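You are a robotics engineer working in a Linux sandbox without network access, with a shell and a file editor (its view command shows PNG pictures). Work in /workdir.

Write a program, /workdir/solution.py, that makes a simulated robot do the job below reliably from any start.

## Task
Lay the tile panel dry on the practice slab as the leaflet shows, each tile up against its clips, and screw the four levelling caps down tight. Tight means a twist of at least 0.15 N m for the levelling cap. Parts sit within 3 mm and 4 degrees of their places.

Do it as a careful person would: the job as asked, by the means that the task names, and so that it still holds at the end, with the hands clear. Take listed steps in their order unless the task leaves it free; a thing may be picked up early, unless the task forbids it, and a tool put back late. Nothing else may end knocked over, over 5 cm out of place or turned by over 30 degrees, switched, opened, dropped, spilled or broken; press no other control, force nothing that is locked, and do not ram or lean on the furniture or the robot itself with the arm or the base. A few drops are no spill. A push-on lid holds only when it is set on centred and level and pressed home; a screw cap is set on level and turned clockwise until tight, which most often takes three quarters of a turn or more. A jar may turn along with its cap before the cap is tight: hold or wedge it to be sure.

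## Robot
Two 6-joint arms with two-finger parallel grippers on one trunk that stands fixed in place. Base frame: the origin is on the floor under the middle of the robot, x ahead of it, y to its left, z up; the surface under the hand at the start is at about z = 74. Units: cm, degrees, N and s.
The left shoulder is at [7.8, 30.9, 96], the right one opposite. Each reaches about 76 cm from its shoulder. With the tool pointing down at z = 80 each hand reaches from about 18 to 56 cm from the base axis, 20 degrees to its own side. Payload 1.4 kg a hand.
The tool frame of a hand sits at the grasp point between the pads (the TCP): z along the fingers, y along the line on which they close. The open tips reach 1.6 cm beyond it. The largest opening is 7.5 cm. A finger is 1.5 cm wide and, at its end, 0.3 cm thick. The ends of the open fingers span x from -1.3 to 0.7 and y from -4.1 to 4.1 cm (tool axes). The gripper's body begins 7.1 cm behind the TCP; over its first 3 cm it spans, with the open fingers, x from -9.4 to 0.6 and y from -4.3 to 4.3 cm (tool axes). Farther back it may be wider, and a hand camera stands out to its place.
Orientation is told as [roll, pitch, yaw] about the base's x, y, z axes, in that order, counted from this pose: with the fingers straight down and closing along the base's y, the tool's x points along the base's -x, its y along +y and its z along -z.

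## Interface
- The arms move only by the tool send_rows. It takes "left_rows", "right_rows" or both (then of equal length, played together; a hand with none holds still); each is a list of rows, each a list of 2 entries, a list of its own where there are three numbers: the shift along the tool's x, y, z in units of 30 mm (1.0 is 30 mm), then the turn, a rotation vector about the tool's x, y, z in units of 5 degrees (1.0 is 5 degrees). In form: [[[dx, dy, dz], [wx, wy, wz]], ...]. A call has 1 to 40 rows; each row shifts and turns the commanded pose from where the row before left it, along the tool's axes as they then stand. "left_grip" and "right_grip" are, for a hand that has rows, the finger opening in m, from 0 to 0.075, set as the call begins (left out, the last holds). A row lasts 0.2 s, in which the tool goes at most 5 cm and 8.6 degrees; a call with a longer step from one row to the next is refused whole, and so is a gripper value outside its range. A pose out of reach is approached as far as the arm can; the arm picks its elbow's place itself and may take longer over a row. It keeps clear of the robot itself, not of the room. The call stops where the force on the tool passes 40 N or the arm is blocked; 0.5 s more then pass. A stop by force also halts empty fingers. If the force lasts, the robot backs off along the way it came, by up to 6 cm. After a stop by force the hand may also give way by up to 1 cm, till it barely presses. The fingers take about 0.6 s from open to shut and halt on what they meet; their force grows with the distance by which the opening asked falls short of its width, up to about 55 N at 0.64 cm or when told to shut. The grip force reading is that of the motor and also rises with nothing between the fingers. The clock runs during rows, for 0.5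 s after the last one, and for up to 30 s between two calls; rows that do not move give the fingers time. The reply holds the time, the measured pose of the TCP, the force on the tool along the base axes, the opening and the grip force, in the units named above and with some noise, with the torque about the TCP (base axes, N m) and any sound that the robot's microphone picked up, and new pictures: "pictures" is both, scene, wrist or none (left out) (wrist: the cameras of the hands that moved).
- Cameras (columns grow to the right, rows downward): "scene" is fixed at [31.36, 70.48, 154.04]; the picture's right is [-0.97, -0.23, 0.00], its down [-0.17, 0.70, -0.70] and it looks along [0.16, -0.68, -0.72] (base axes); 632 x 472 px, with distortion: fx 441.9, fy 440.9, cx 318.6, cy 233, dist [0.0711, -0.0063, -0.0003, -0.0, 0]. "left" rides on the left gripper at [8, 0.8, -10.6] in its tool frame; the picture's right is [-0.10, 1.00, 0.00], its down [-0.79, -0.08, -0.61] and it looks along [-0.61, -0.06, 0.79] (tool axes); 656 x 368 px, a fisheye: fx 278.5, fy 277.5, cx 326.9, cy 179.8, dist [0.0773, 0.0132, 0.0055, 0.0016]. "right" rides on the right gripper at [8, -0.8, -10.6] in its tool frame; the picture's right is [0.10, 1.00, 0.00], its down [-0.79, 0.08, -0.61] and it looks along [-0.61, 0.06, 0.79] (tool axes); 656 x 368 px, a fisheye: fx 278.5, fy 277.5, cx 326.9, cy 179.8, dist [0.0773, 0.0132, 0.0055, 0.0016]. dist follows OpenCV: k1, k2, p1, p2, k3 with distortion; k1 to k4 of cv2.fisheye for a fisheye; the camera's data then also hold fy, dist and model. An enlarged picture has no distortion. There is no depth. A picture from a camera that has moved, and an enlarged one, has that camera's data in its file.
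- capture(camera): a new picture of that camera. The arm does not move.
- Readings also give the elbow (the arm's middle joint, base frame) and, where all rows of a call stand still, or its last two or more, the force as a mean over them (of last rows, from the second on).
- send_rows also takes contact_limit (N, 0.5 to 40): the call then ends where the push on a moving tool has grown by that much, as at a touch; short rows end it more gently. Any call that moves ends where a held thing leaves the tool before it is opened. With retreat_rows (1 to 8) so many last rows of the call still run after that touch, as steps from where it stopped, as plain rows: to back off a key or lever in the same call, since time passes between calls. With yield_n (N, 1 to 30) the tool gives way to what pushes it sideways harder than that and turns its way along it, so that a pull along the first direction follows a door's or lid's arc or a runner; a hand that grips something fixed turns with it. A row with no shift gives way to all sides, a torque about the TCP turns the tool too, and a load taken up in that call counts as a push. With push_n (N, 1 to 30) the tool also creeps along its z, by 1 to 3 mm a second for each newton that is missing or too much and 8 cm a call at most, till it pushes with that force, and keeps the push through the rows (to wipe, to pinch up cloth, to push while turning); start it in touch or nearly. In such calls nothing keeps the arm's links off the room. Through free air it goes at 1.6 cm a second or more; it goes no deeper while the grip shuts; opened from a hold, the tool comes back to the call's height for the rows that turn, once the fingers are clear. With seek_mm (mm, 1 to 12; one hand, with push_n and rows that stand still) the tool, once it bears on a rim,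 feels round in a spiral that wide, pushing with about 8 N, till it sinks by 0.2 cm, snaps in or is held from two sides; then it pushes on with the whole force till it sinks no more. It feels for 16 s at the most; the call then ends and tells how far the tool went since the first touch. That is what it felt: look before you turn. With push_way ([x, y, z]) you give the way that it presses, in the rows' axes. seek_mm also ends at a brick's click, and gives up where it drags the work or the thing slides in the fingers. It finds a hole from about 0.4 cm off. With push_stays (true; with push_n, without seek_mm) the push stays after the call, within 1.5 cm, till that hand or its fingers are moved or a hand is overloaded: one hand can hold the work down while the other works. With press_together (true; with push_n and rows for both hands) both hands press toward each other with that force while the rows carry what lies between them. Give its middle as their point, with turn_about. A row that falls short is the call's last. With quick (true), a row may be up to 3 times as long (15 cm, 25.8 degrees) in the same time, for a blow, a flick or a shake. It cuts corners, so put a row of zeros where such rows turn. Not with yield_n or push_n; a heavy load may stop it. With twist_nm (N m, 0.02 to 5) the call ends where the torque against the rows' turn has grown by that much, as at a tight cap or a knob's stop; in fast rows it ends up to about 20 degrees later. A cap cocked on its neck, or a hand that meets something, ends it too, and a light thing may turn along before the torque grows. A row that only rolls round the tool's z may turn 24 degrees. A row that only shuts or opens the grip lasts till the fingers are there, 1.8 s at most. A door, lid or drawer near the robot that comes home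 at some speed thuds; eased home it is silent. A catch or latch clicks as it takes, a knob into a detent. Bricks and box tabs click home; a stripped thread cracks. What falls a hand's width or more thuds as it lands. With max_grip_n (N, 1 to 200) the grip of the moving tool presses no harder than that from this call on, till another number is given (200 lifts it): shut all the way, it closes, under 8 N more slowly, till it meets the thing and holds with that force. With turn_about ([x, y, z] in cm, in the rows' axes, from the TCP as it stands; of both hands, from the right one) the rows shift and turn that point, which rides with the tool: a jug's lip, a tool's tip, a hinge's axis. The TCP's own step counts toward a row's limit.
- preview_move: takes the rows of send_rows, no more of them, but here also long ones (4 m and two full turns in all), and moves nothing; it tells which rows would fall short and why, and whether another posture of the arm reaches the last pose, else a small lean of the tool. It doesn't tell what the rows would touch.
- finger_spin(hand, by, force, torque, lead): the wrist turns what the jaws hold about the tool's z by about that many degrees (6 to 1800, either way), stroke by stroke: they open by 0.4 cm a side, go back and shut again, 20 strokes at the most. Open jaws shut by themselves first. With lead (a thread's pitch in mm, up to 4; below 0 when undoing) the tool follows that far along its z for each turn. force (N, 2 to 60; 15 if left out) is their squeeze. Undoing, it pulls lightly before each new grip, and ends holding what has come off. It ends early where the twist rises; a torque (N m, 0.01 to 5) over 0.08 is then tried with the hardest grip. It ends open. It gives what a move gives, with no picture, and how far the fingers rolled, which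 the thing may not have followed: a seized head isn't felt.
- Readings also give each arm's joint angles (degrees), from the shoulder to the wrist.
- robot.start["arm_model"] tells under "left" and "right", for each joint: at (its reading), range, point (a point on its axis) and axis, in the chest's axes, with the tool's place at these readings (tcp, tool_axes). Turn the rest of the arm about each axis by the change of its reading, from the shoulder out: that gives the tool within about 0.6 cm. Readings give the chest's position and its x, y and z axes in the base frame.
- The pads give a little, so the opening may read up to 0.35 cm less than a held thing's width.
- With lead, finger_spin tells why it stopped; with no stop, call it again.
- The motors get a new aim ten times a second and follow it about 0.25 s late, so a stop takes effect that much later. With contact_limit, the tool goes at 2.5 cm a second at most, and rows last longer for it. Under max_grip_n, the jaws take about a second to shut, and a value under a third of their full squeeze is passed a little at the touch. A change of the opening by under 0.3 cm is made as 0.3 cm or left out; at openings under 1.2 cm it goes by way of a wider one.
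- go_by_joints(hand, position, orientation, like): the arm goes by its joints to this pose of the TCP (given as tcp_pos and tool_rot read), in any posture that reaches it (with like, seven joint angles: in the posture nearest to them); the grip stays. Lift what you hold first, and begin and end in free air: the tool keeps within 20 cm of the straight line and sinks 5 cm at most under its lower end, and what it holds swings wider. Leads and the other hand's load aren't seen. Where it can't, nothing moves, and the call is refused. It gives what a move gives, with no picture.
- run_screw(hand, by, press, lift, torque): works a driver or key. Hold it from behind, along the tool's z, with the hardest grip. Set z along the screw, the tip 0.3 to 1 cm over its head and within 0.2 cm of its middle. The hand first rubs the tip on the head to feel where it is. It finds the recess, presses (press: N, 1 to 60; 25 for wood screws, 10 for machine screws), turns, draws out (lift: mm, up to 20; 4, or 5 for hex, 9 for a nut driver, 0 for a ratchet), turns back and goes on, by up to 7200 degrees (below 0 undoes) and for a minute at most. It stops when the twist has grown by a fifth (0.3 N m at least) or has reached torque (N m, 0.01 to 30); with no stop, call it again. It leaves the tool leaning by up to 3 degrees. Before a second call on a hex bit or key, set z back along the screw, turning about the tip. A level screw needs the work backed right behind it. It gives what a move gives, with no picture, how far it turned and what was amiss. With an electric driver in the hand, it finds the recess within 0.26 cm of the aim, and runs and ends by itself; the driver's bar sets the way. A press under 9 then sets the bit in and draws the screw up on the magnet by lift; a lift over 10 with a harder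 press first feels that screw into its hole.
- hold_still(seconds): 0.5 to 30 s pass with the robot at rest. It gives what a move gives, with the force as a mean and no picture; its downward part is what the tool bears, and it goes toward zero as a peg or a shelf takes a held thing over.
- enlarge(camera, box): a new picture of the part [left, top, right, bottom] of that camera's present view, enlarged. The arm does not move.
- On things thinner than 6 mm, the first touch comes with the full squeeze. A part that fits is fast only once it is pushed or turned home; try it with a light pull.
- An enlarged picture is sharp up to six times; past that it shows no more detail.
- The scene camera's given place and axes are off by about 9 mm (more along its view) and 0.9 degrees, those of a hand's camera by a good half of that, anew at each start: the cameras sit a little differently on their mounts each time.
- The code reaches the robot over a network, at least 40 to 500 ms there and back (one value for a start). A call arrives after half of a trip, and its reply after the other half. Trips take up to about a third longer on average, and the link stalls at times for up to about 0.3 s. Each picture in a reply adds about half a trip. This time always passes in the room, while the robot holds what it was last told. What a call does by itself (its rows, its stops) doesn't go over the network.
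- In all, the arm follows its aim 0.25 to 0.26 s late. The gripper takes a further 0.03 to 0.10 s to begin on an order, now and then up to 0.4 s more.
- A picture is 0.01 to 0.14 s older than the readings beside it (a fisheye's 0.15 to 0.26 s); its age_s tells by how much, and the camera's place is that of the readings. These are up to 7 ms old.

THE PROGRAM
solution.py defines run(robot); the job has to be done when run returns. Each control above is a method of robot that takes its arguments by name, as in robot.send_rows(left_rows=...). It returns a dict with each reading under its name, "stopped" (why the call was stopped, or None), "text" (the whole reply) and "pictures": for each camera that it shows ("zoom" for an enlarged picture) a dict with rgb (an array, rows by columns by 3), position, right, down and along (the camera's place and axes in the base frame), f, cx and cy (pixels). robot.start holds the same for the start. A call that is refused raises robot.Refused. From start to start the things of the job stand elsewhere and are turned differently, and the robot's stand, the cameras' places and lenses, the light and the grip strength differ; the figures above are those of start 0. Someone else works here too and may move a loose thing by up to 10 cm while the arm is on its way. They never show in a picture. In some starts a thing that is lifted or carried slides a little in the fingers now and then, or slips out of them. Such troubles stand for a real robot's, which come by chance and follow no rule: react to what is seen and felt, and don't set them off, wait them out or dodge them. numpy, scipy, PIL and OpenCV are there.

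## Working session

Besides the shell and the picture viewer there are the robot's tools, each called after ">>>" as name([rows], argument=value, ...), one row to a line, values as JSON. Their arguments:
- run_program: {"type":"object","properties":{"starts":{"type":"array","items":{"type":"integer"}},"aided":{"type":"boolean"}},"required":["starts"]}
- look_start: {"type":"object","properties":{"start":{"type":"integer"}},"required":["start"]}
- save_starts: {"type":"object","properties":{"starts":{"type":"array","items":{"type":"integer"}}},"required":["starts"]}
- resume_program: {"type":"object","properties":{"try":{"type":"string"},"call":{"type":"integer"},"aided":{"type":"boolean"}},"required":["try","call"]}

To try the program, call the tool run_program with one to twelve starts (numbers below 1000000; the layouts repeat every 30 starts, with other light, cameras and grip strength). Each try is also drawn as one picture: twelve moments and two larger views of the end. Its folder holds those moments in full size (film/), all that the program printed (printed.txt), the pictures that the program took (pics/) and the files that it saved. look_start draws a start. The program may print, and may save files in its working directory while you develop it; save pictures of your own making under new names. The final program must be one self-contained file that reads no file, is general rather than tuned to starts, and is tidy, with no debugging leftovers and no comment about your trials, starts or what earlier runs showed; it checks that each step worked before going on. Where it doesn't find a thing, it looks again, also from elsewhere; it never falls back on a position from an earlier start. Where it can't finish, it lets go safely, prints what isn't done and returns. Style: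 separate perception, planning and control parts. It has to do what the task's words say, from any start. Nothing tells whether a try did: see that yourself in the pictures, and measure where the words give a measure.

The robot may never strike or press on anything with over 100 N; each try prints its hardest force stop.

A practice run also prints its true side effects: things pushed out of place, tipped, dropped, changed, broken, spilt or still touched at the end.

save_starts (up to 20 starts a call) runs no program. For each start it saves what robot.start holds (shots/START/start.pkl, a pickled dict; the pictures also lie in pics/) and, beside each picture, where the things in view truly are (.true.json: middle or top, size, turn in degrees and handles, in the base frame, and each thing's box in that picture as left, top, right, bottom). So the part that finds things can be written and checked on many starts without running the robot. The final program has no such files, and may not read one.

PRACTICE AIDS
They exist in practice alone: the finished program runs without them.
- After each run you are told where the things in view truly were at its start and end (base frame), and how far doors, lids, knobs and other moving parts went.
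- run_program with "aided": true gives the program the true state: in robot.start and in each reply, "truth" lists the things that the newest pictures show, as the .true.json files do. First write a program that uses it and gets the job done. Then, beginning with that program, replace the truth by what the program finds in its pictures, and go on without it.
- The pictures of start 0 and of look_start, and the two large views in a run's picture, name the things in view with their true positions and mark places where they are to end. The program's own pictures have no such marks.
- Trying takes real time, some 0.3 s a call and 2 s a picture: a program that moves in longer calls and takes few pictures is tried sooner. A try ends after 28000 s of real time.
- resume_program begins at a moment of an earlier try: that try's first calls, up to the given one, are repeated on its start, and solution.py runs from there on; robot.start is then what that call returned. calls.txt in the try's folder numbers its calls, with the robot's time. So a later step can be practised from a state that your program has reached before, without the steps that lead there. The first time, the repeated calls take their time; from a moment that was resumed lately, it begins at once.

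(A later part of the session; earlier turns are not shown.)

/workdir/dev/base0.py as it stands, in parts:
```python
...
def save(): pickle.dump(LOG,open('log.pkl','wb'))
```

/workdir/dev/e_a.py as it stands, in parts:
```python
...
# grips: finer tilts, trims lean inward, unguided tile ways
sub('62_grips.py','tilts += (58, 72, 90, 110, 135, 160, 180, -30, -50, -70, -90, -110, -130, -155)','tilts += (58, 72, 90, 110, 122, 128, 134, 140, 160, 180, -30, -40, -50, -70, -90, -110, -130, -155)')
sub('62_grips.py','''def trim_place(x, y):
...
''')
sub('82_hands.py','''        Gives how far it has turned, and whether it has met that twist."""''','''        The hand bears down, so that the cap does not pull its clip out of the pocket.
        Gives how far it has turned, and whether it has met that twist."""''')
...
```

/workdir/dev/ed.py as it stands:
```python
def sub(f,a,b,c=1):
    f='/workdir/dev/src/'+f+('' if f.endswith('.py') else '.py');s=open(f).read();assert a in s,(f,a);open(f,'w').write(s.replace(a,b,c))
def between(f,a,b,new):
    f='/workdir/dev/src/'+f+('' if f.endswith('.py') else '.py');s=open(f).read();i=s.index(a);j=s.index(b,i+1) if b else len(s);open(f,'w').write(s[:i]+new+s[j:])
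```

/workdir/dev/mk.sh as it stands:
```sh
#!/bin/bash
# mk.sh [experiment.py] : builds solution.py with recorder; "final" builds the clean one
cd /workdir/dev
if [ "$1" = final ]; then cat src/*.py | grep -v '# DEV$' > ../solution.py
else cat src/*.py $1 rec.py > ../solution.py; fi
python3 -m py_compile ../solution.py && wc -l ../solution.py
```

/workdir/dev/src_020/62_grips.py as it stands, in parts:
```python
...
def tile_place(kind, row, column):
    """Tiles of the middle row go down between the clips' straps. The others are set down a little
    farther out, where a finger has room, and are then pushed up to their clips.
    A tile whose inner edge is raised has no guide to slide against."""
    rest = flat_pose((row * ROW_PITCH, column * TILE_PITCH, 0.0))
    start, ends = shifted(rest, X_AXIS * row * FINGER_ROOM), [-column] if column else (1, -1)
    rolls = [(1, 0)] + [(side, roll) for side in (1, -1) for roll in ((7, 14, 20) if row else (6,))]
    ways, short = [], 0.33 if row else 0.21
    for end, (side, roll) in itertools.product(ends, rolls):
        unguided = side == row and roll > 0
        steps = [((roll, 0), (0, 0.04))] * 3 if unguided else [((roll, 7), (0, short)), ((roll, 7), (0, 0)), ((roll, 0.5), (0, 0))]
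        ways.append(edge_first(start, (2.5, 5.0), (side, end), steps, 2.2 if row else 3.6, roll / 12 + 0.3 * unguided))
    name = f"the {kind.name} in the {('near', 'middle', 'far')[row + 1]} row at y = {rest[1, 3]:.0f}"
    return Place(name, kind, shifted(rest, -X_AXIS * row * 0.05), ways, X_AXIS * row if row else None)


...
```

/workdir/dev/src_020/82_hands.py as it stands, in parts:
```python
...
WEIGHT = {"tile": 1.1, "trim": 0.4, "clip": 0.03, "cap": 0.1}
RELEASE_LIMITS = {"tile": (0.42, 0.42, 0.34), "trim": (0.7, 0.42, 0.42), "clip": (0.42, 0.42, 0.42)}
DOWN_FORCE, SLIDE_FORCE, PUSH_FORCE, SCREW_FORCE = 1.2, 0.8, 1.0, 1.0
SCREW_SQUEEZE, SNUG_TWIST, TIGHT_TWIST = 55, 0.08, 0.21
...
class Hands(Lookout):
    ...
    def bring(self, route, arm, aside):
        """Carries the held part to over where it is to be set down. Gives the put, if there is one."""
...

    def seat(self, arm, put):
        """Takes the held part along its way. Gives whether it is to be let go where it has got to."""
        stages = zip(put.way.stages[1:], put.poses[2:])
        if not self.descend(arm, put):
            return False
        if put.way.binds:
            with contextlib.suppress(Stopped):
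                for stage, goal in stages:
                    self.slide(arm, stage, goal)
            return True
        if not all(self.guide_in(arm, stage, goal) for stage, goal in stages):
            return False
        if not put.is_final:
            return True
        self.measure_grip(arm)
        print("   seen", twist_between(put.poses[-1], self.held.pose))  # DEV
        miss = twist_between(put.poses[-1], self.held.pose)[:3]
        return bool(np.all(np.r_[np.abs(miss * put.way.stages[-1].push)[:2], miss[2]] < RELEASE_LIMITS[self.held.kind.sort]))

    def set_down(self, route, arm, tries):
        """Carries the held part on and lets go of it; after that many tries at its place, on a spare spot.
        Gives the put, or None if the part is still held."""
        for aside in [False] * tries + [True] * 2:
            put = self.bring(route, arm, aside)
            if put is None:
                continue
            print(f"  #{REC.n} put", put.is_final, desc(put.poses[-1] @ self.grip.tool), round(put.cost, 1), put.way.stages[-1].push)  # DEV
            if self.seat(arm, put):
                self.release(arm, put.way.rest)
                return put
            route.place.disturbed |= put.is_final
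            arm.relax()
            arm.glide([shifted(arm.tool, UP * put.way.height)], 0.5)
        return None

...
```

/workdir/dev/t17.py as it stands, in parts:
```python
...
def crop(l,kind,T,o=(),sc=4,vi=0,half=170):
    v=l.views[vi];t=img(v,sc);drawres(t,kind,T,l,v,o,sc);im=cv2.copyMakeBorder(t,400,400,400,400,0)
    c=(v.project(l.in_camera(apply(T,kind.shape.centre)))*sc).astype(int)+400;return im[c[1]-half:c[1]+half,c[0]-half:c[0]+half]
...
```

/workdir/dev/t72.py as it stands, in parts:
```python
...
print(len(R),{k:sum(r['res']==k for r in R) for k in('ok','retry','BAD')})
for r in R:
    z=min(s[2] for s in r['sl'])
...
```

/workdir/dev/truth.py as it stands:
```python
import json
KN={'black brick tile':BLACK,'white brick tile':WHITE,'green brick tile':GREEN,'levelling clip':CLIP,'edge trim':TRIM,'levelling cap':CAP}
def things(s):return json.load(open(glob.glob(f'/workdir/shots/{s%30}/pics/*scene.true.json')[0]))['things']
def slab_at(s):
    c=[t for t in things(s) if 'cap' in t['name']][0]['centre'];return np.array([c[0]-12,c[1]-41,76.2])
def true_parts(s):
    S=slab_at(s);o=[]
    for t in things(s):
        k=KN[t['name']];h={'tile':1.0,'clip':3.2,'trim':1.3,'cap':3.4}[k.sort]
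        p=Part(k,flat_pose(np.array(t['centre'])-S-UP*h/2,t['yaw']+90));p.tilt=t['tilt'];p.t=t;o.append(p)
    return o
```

```bash
cd /workdir/runs; for p in "120 240" "122 235" "126 234" "143 236"; do set -- $p; grep -B2 -A15 "#$2 put True" 020_start$1/log.txt | grep -v "^--" | cut -c1-130 | sed '/seen/q'; echo; done; cd ../dev; sed -e 's/^for r in R:/for r in [r for r in R if "black" in r["name"]]:\n    print(r["run"][:3],r["run"][9:],re.search(r"yaw\\S+ t\\S+ r\\S+",r["put"])[0],r["put"][-12:],len(r["sl"]),r["sl"][0],r["res"])\nfor r in []:/' t72.py > /tmp/t72b.py; python3 /tmp/t72b.py tile 019 020 | cut -c1-200 | sort -k3,4
```

```text
   #237 grip True  [ 0.06  0.   -0.02 -0.11  0.    0.12] True
   #240 grip True  [ 0.01 -0.01 -0.01  0.09  0.06  0.14] True
  #240 put True [-0.  -0.3  1.8] yaw90 t39 r-0 0.1 [ 0. -1.  0.]
   hover [ 0.27  0.25  0.27  0.37 -0.84  0.15]
   level 2.3 rise 0.40 [ 0.19  0.23  0.34  0.38 -0.57  0.2 ]
   level 1.1 rise 0.41 [ 0.18  0.17  0.36  0.37 -0.58  0.17]
   level -0.2 rise 0.35 [ 0.25  0.15  0.3   0.39 -0.5   0.01]
   slide [ 0.  -0.8 -1.2] miss [0.19 0.23 0.2 ] [ 0.68 -0.81  0.92]
   slide [ 0.  -1.5 -1.2] miss [0.24 0.22 0.16] [ 0.86 -0.76  0.1 ]
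   slide [ 0.  -2.2 -1.2] miss [0.25 0.15 0.14] [ 0.86 -0.83 -0.14]
   slide [ 0.  -2.9 -1.2] miss [0.25 0.05 0.23] [ 0.74 -0.81 -0.39]
   slide [ 0.  -0.8 -1.2] miss [0.18 0.2  0.33] [ 1.6  -0.34  0.35]
   slide [ 0.  -1.5 -1.2] miss [0.17 0.16 0.28] [ 1.47 -0.32  0.35]
   slide [ 0.  -2.2 -1.2] miss [0.18 0.12 0.31] [ 1.32 -0.34  0.39]
   slide [ 0.  -2.9 -1.2] miss [0.16 0.07 0.35] [ 1.12 -0.21  0.38]
   #253 grip True  [ 0.   -0.   -0.   -0.05 -0.01 -0.12] True
   seen [ 0.13  0.26  0.49  1.35 -0.41  0.67]

   #232 grip True  [ 0.06  0.02 -0.02  0.24  0.01  0.1 ] True
   #235 grip True  [ 0.22 -0.02  0.1  -0.24  0.46 -0.1 ] True
  #235 put True [ 0.  -0.3  1.9] yaw90 t39 r-0 0.0 [ 0. -1.  0.]
   hover [ 0.31 -0.11 -0.1  -0.34 -0.71  0.3 ]
   level 2.3 rise 0.09 [ 0.04  0.06  0.05  0.21 -0.45 -0.05]
   level 1.1 rise 0.57 [ 0.26  0.23  0.49  0.56 -0.71  0.15]
   level -0.2 rise 0.06 [ 0.07  0.22 -0.    0.52 -0.41  0.34]
   slide [ 0.  -0.8 -1.2] miss [ 0.09  0.3  -0.03] [ 0.71 -0.49  0.6 ]
   slide [ 0.  -1.5 -1.2] miss [ 0.13  0.26 -0.01] [ 0.76 -0.47  0.19]
   slide [ 0.  -2.2 -1.2] miss [0.15 0.18 0.01] [ 0.61 -0.49  0.03]
   slide [ 0.  -2.9 -1.2] miss [0.18 0.07 0.09] [ 0.55 -0.56 -0.15]
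   slide [ 0.  -0.8 -1.2] miss [0.22 0.09 0.61] [ 1.48 -0.16  0.33]
   slide [ 0.  -1.5 -1.2] miss [ 0.27 -0.07  0.42] [ 0.97 -0.26  0.25]
   #246 grip True  [0.   0.   0.02 0.16 0.42 0.06] True
   seen [ 0.08  0.28  0.54  0.67 -0.34  0.44]

   #231 grip True  [-0.01  0.    0.04 -0.06 -0.18 -0.11] True
   #234 grip True  [ 0.04  0.   -0.03  0.06  0.03 -0.02] True
  #234 put True [-0.2 -0.5  2. ] yaw90 t30 r-6 0.6 [-0. -1.  0.]
   hover [ 0.16  0.41  0.04  0.46 -0.91  0.33]
   level 2.3 rise 0.27 [ 0.24  0.34  0.19  0.61 -0.67  0.04]
   level 1.1 rise 0.10 [ 0.2   0.27  0.04  0.47 -0.46  0.04]
   level -0.2 rise 0.12 [ 0.18  0.23  0.03  0.58 -0.73  0.12]
   slide [-0.  -0.8 -1.2] miss [ 0.3   0.24 -0.05] [ 0.84 -0.81  0.6 ]
   slide [-0.  -1.5 -1.2] miss [ 0.3   0.12 -0.06] [ 0.86 -1.03  0.73]
   slide [-0.  -2.2 -1.2] miss [ 0.32  0.06 -0.07] [ 0.82 -1.    0.64]
   slide [-0.  -0.8 -1.2] miss [0.32 0.12 0.29] [ 1.53 -0.43  0.53]
   slide [-0.  -1.5 -1.2] miss [ 0.4  -0.02  0.36] [ 0.95 -0.43  0.32]
   #244 grip True  [-0.03 -0.    0.03  0.03 -0.06  0.12] True
   seen [ 0.22  0.22  0.49  1.09 -0.38  0.46]

   #233 grip True  [ 0.09  0.01 -0.12  0.08  0.22  0.19] True
   #236 grip True  [ 0.   -0.   -0.    0.08 -0.01 -0.03] True
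  #236 put True [-0.2 -0.4  1.9] yaw90 t38 r-6 0.5 [-0. -1.  0.]
   hover [ 0.22  0.27  0.19  0.46 -0.92  0.17]
   level 2.3 rise 0.16 [ 0.09  0.09  0.1   0.42 -0.51  0.22]
   level 1.1 rise 0.03 [ 0.1   0.07 -0.02  0.36 -0.3   0.15]
   level -0.2 rise 0.40 [ 0.29  0.18  0.3   0.75 -0.77 -0.07]
   slide [-0.  -0.8 -1.2] miss [0.48 0.24 0.2 ] [ 0.79 -1.17  0.2 ]
   slide [-0.  -1.5 -1.2] miss [0.5  0.16 0.14] [ 0.79 -1.36  0.59]
   slide [-0.  -2.2 -1.2] miss [0.5  0.03 0.14] [ 0.74 -1.46  0.75]
   slide [-0.  -0.8 -1.2] miss [0.36 0.09 0.36] [ 1.25 -0.67  0.66]
   slide [-0.  -1.5 -1.2] miss [0.35 0.03 0.37] [ 1.12 -0.72 -0.02]
   #246 grip True  [-0.01  0.    0.02 -0.07 -0.05  0.03] True
   seen [ 0.27  0.23  0.5   1.25 -0.64 -0.01]

Counter({(2, 'ok'): 205, (2, 'retry'): 10, (3, 'ok'): 4, (4, 'ok'): 4, (8, 'retry'): 3, (6, 'retry'): 2, (5, 'retry'): 2, (7, 'retry'): 1, (5, 'ok'): 1, (7, 'ok'): 1, (2, 'BAD'): 1})
234 {'ok': 215, 'retry': 18, 'BAD': 1}
020 132 yaw-90 t31 r0 0 [0. 1. 0.] 2 [0.01 0.1  0.03] ok
020 134 yaw90 t-4 r-0 0 [0. 1. 0.] 2 [-0.12  0.17 -0.02] ok
019 104 yaw90 t0 r-0 0 [0. 1. 0.] 2 [-0.14  0.33 -0.21] ok
019 106 yaw90 t1 r-0  0. -1.  0.] 5 [0.1  0.23 0.08] ok
019 99 yaw90 t1 r-0  0. -1.  0.] 4 [0.   0.15 0.12] ok
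019 117 yaw90 t11 r-1  0. -1.  0.] 7 [0.1  0.29 0.15] ok
019 114 yaw90 t18 r0  0. -1.  0.] 2 [ 0.13  0.05 -0.15] ok
019 98 yaw90 t2 r-0  0. -1.  0.] 4 [0.09 0.19 0.14] ok
020 128 yaw90 t2 r-0  0. -1.  0.] 4 [0.1  0.14 0.13] ok
020 131 yaw90 t20 r0  0. -1.  0.] 2 [ 0.15 -0.05  0.  ] ok
020 146 yaw90 t28 r0  0. -1.  0.] 2 [ 0.12 -0.21  0.03] ok
019 105 yaw90 t30 r-6 -0. -1.  0.] 2 [ 0.17 -0.19 -0.04] ok
019 116 yaw90 t30 r0  0. -1.  0.] 2 [-0.06 -0.12 -0.02] ok
019 93 yaw90 t30 r0  0. -1.  0.] 2 [ 0.17 -0.07 -0.05] ok
020 126 yaw90 t30 r-6 -0. -1.  0.] 5 [ 0.3   0.24 -0.05] retry
020 130 yaw90 t30 r0  0. -1.  0.] 2 [ 0.02 -0.07 -0.01] ok
020 135 yaw90 t30 r-6 -0. -1.  0.] 2 [ 0.12 -0.1  -0.05] ok
020 126 yaw90 t31 r-6 -0. -1.  0.] 2 [ 0.24  0.07 -0.02] ok
020 141 yaw90 t34 r-6 -0. -1.  0.] 2 [ 0.08 -0.15  0.02] ok
019 102 yaw90 t38 r-6 -0. -1.  0.] 3 [ 0.24  0.12 -0.09] ok
019 113 yaw90 t38 r-6 -0. -1.  0.] 2 [ 0.24 -0.13 -0.03] ok
020 132 yaw90 t38 r-6 -0. -1.  0.] 6 [0.42 0.23 0.04] retry
020 143 yaw90 t38 r-6 -0. -1.  0.] 2 [ 0.24 -0.07  0.08] ok
020 143 yaw90 t38 r-6 -0. -1.  0.] 5 [0.48 0.24 0.2 ] retry
019 92 yaw90 t39 r-0  0. -1.  0.] 2 [ 0.05 -0.16 -0.01] ok
020 120 yaw90 t39 r-0  0. -1.  0.] 2 [-0.07 -0.18  0.03] ok
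020 120 yaw90 t39 r-0  0. -1.  0.] 8 [0.19 0.23 0.2 ] retry
020 122 yaw90 t39 r-0  0. -1.  0.] 2 [ 0.02 -0.22  0.01] ok
020 122 yaw90 t39 r-0  0. -1.  0.] 6 [ 0.09  0.3  -0.03] retry
```

```bash
cd /workdir/dev; cat vw.py | head -20; python3 vw.py 020_start120 z 253; cp view/a.png view/b1.png; python3 vw.py 020_start143 z 246; cp view/a.png view/b2.png; python3 vw.py 020_start122 z 246; cp view/a.png view/b3.png; python3 vw.py 020_start126 z 244; cp view/a.png view/b4.png; python3 -c "
from PIL import Image
I=[Image.open(f'/workdir/dev/view/b{i}.png').convert('RGB').resize((620,620)) for i in (1,2,3,4)]
M=Image.new('RGB',(1240,1240))
for k,i in enumerate(I):M.paste(i,(620*(k%2),620*(k//2)))
M.save('/workdir/dev/view/b.png')"
```

```text
exec(open('/workdir/dev/lib.py').read())
KINDS={k.name:k for k in STOCK}
def looks(run):
    """the looks of a run, with the notes that follow them"""
    R=records(run);o=[];pics=[]
    for e in R:
        if e[0]=='note':
            n=e[1]
            if n.get('tag')=='look':o.append(dict(n,n=e[2],pics=pics[-n['nv']:],notes=[]))
            elif o and e[2]==o[-1]['n']:o[-1]['notes'].append(n)
        elif e[0] not in('refused','start'):pics+=list(e[2]['pictures'].values())
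    return o
def mklook(d):
    l=Look([View(dict(p,rgb=cv2.imread(p['file'])[...,::-1].copy()),d['grey']) for p in d['pics']],d['eye'],d['tool'],d['w'],d['ok'])
    l.parts=[Part(KINDS[k],p,spread_of(.1,1),1,pl) for k,p,pl in d['parts']];return l
def show(run,ns,out,view=-1,cols=3,sc=.6,dots=True):
    L=looks(run);ims=[]
    for n in ns:
        d=min(L,key=lambda d:abs(d['n']-n));l=mklook(d);v=l.views[view];im=img(v)
        for t in d['notes']:
```

View /workdir/dev/view/b.png

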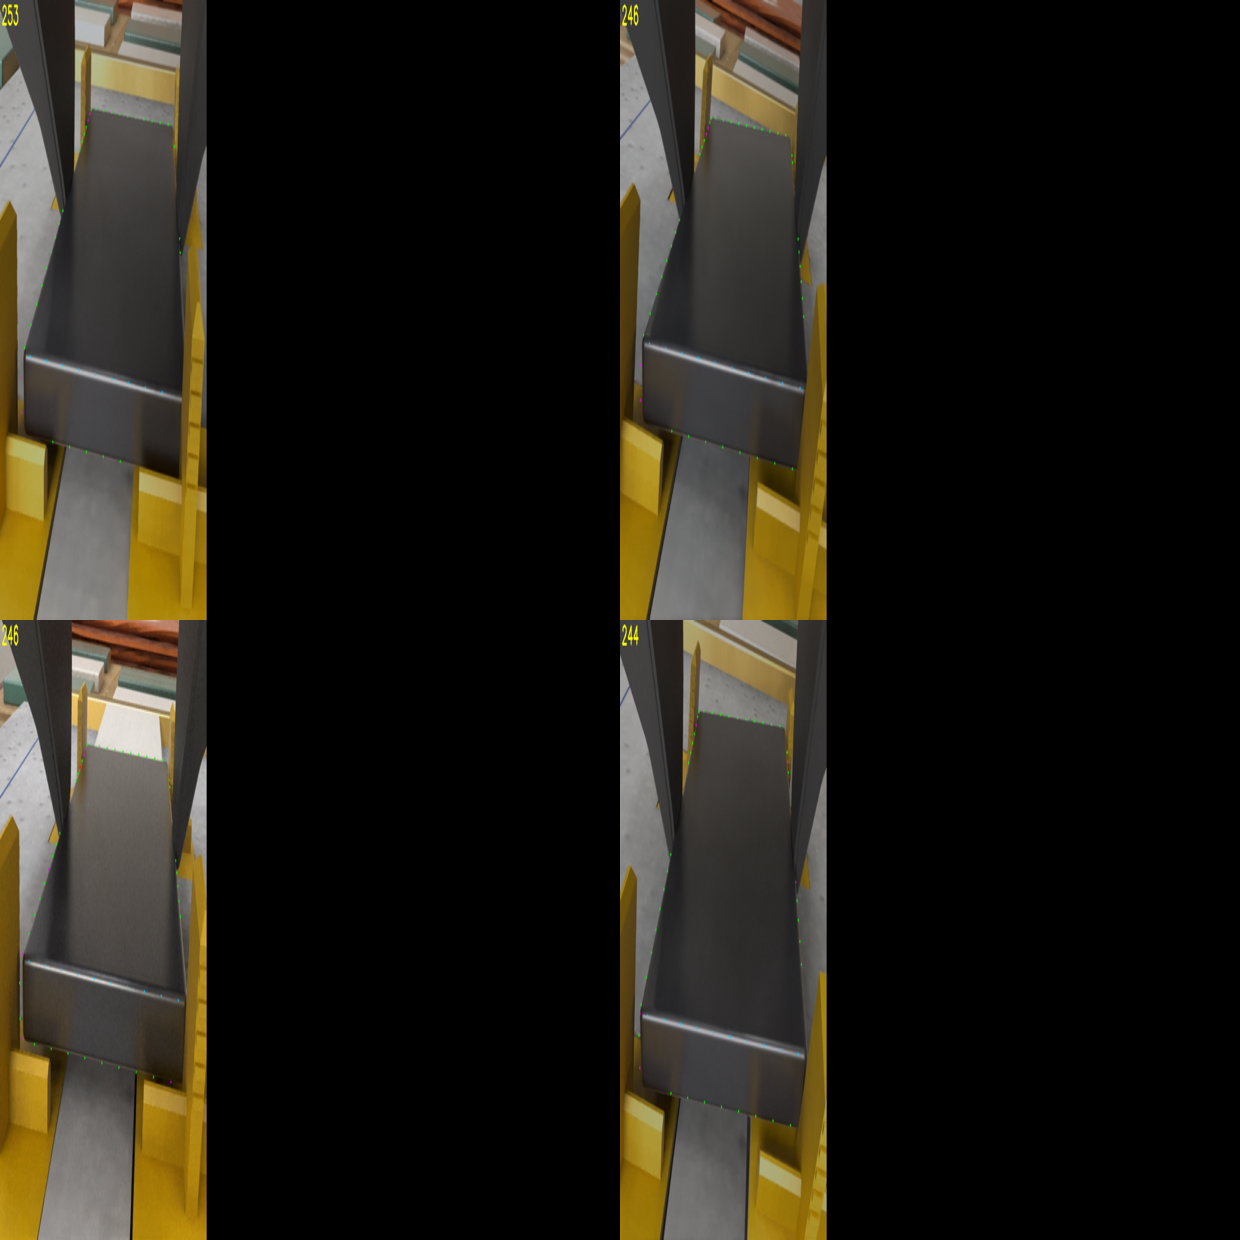

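```bash
cd /workdir/dev; python3 vw.py 020_start120 z 253; cp view/a.png view/b1.png; python3 vw.py 020_start126 z 244; cp view/a.png view/b2.png; python3 -c "
from PIL import Image
I=[Image.open(f'/workdir/dev/view/b{i}.png').convert('RGB') for i in (1,2)]
I=[i.crop((0,0,i.width//3,i.height)).resize((640,640*3*i.height//i.width)) for i in I]
M=Image.new('RGB',(1280,I[0].height))
for k,i in enumerate(I):M.paste(i,(640*k,0))
M.save('/workdir/dev/view/b.png')"
```

```text
(no output)
```

View /workdir/dev/view/b.png

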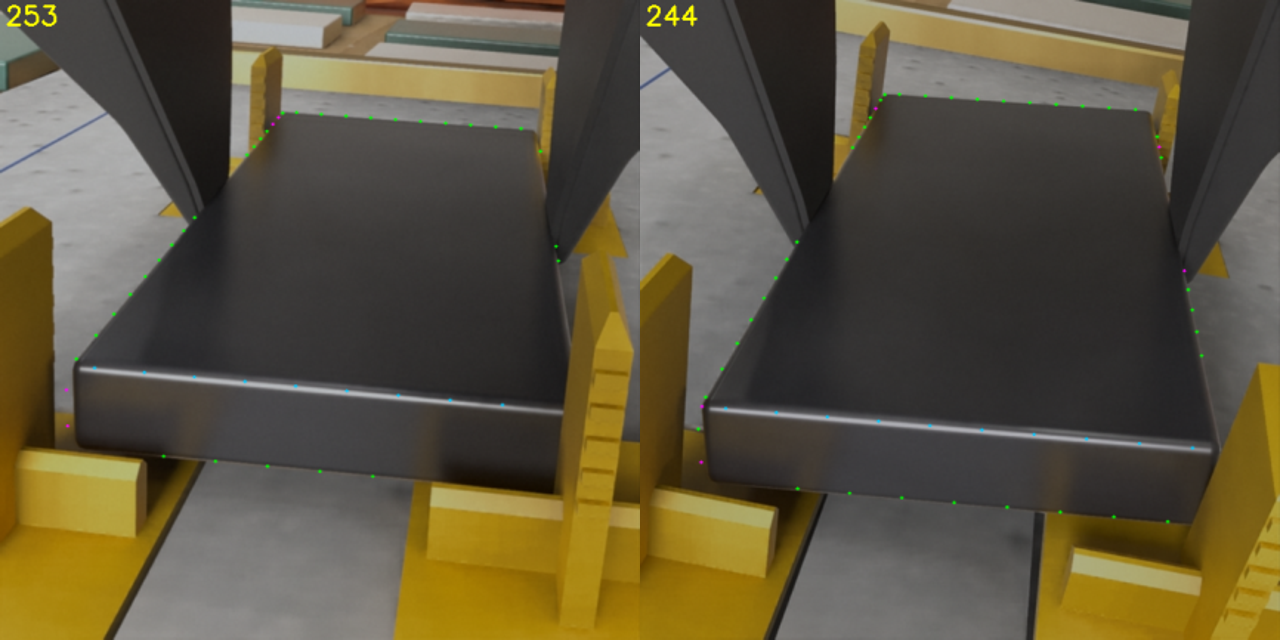

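```bash
cd /workdir/dev; cat > t74.py <<'EOF'
import glob,re,sys,numpy as np,collections
np.set_printoptions(precision=2,suppress=True,linewidth=190)
def v(s):return np.array(list(map(float,s.split())))
G=collections.defaultdict(list)
for f in sorted(sum((glob.glob(f'/workdir/runs/{b}_*/log.txt') for b in sys.argv[1:]),[])):
    cur=None;name=''
    for l in open(f):
        if m:=re.match(r'#\d+ (the .*?): (left|right)',l):name=m[1]
        if m:=re.match(r'  #(\d+) put True .*yaw(-?\d+) t(-?\d+).*\[(.*?)\]$',l.rstrip()):
            cur=None
            if 'middle' in name:cur=dict(p=v(m[4])[1],lv=[],sl=[],seen=np.nan);G[name[4:9],int(np.sign(int(m[2]))),cur['p']].append(cur)
            continue
        if 'put False' in l or l.startswith('--'):cur=None
        if cur is None:continue
        if m:=re.match(r'   level .*\[(.*?)\]',l):cur['lv'].append(v(m[1]))
        if m:=re.match(r'   slide .* miss \[(.*?)\]',l):cur['sl'].append(v(m[1]))
        if m:=re.match(r'   seen \[(.*?)\]',l):cur['seen']=v(m[1])[1]*cur['p']
for k,R in sorted(G.items()):
    R=[r for r in R if r['sl']]
    a=np.array([[r['lv'][0][1]*r['p'],r['lv'][-1][1]*r['p'],r['lv'][0][0],r['sl'][0][1]*r['p'],r['seen']] for r in R]);free=np.array([len(r['sl'])<4 for r in R])
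    print(k,len(R),'stuck',(~free).sum(),'entry,touch,x,slide,seen  free',np.nanmean(a[free],0),np.nanstd(a[free],0),'stuck',np.nanmean(a[~free],0) if (~free).any() else '')
EOF
python3 t74.py 017 018 019 020
```

```text
('black', -1, np.float64(1.0)) 2 stuck 0 entry,touch,x,slide,seen  free [ 0.01  0.01  0.11  0.09 -0.26] [0.05 0.02 0.   0.01 0.04] stuck 
('black', 1, np.float64(-1.0)) 52 stuck 16 entry,touch,x,slide,seen  free [-0.08 -0.09  0.03  0.09  0.09] [0.09 0.07 0.11 0.09 0.09] stuck [-0.08 -0.11  0.08 -0.24 -0.2 ]
('black', 1, np.float64(1.0)) 3 stuck 0 entry,touch,x,slide,seen  free [-0.09  0.    0.    0.22  0.21] [0.02 0.09 0.11 0.08 0.02] stuck 
('white', -1, np.float64(-1.0)) 35 stuck 0 entry,touch,x,slide,seen  free [ 0.02  0.03 -0.01  0.09  0.13] [0.11 0.09 0.09 0.05 0.09] stuck 
('white', -1, np.float64(1.0)) 14 stuck 7 entry,touch,x,slide,seen  free [-0.   -0.05  0.03  0.02 -0.01] [0.12 0.09 0.09 0.12 0.07] stuck [-0.11 -0.19  0.06 -0.34 -0.32]
('white', 1, np.float64(-1.0)) 13 stuck 0 entry,touch,x,slide,seen  free [ 0.   -0.03  0.03  0.06  0.09] [0.08 0.05 0.07 0.06 0.04] stuck 
('white', 1, np.float64(1.0)) 58 stuck 3 entry,touch,x,slide,seen  free [0.03 0.05 0.03 0.16 0.26] [0.08 0.07 0.1  0.07 0.2 ] stuck [ 0.05 -0.04 -0.12 -0.3   0.18]
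```

```bash
cd /workdir/dev; cat > /tmp/p3.py <<'EOF'
from ed import *
H='82_hands'
sub('62_grips','ways, short = [], 0.33 if row else 0.21','ways, short = [], 0.33 if row else 0.06')
sub('62_grips','''    """Tiles of the middle row go down between the clips' straps. The others are set down a little
    farther out, where a finger has room, and are then pushed up to their clips.
''','''    """Tiles of the middle row go down between the clips' straps, hardly short, or a corner would catch on one.
    The others are set down a little farther out, where a finger has room, and are then pushed up to their clips.
''')
sub(H,'''RELEASE_LIMITS = {"tile": (0.42, 0.42, 0.34), "trim": (0.7, 0.42, 0.42), "clip": (0.42, 0.42, 0.42)}
''','''HIGHEST_RELEASE = {"tile": 0.34, "trim": 0.42, "clip": 0.42}
''')
sub(H,'''    def seat(self, arm, put):
        """Takes the held part along its way. Gives whether it is to be let go where it has got to."""''','''    def seat(self, arm, put, leeway):
        """Takes the held part along its way. Gives whether it is to be let go where it has got to:
        low enough, and within some leeway of its guides."""''')
sub(H,'''        return bool(np.all(np.r_[np.abs(miss * put.way.stages[-1].push)[:2], miss[2]] < RELEASE_LIMITS[self.held.kind.sort]))
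''','''        return miss[2] < HIGHEST_RELEASE[self.held.kind.sort] and np.abs(miss * put.way.stages[-1].push).max() < leeway
''')
sub(H,'''        Gives the put, or None if the part is still held."""
        for aside in [False] * tries + [True] * 2:
            put = self.bring(route, arm, aside)
''','''        A miss that keeps coming back is likely an error of sight, so the leeway grows from try to try.
        Gives the put, or None if the part is still held."""
        for count in range(tries + 2):
            put = self.bring(route, arm, aside=count >= tries)
''')
sub(H,'''            if self.seat(arm, put):''','''            if self.seat(arm, put, 0.45 + 0.17 * count):''')
EOF
PYTHONPATH=. python3 /tmp/p3.py; ./mk.sh; timeout 500 python3 mock.py 6 0.5 | tail -2; cp -r src src_021
```

```text
2886 ../solution.py
6 calls 793 robot s 2071 cpu 45 {'refused': 2, 'nudge': 2, 'unanch': 4, 'refused2': 1, 'miss': 2, 'slip': 1, 'misseat': 2} BAD [] caps [np.float64(-0.16), np.float64(-0.17), np.float64(-0.19), np.float64(-0.19)] ['The panel is laid and its caps are tight.', '']
```

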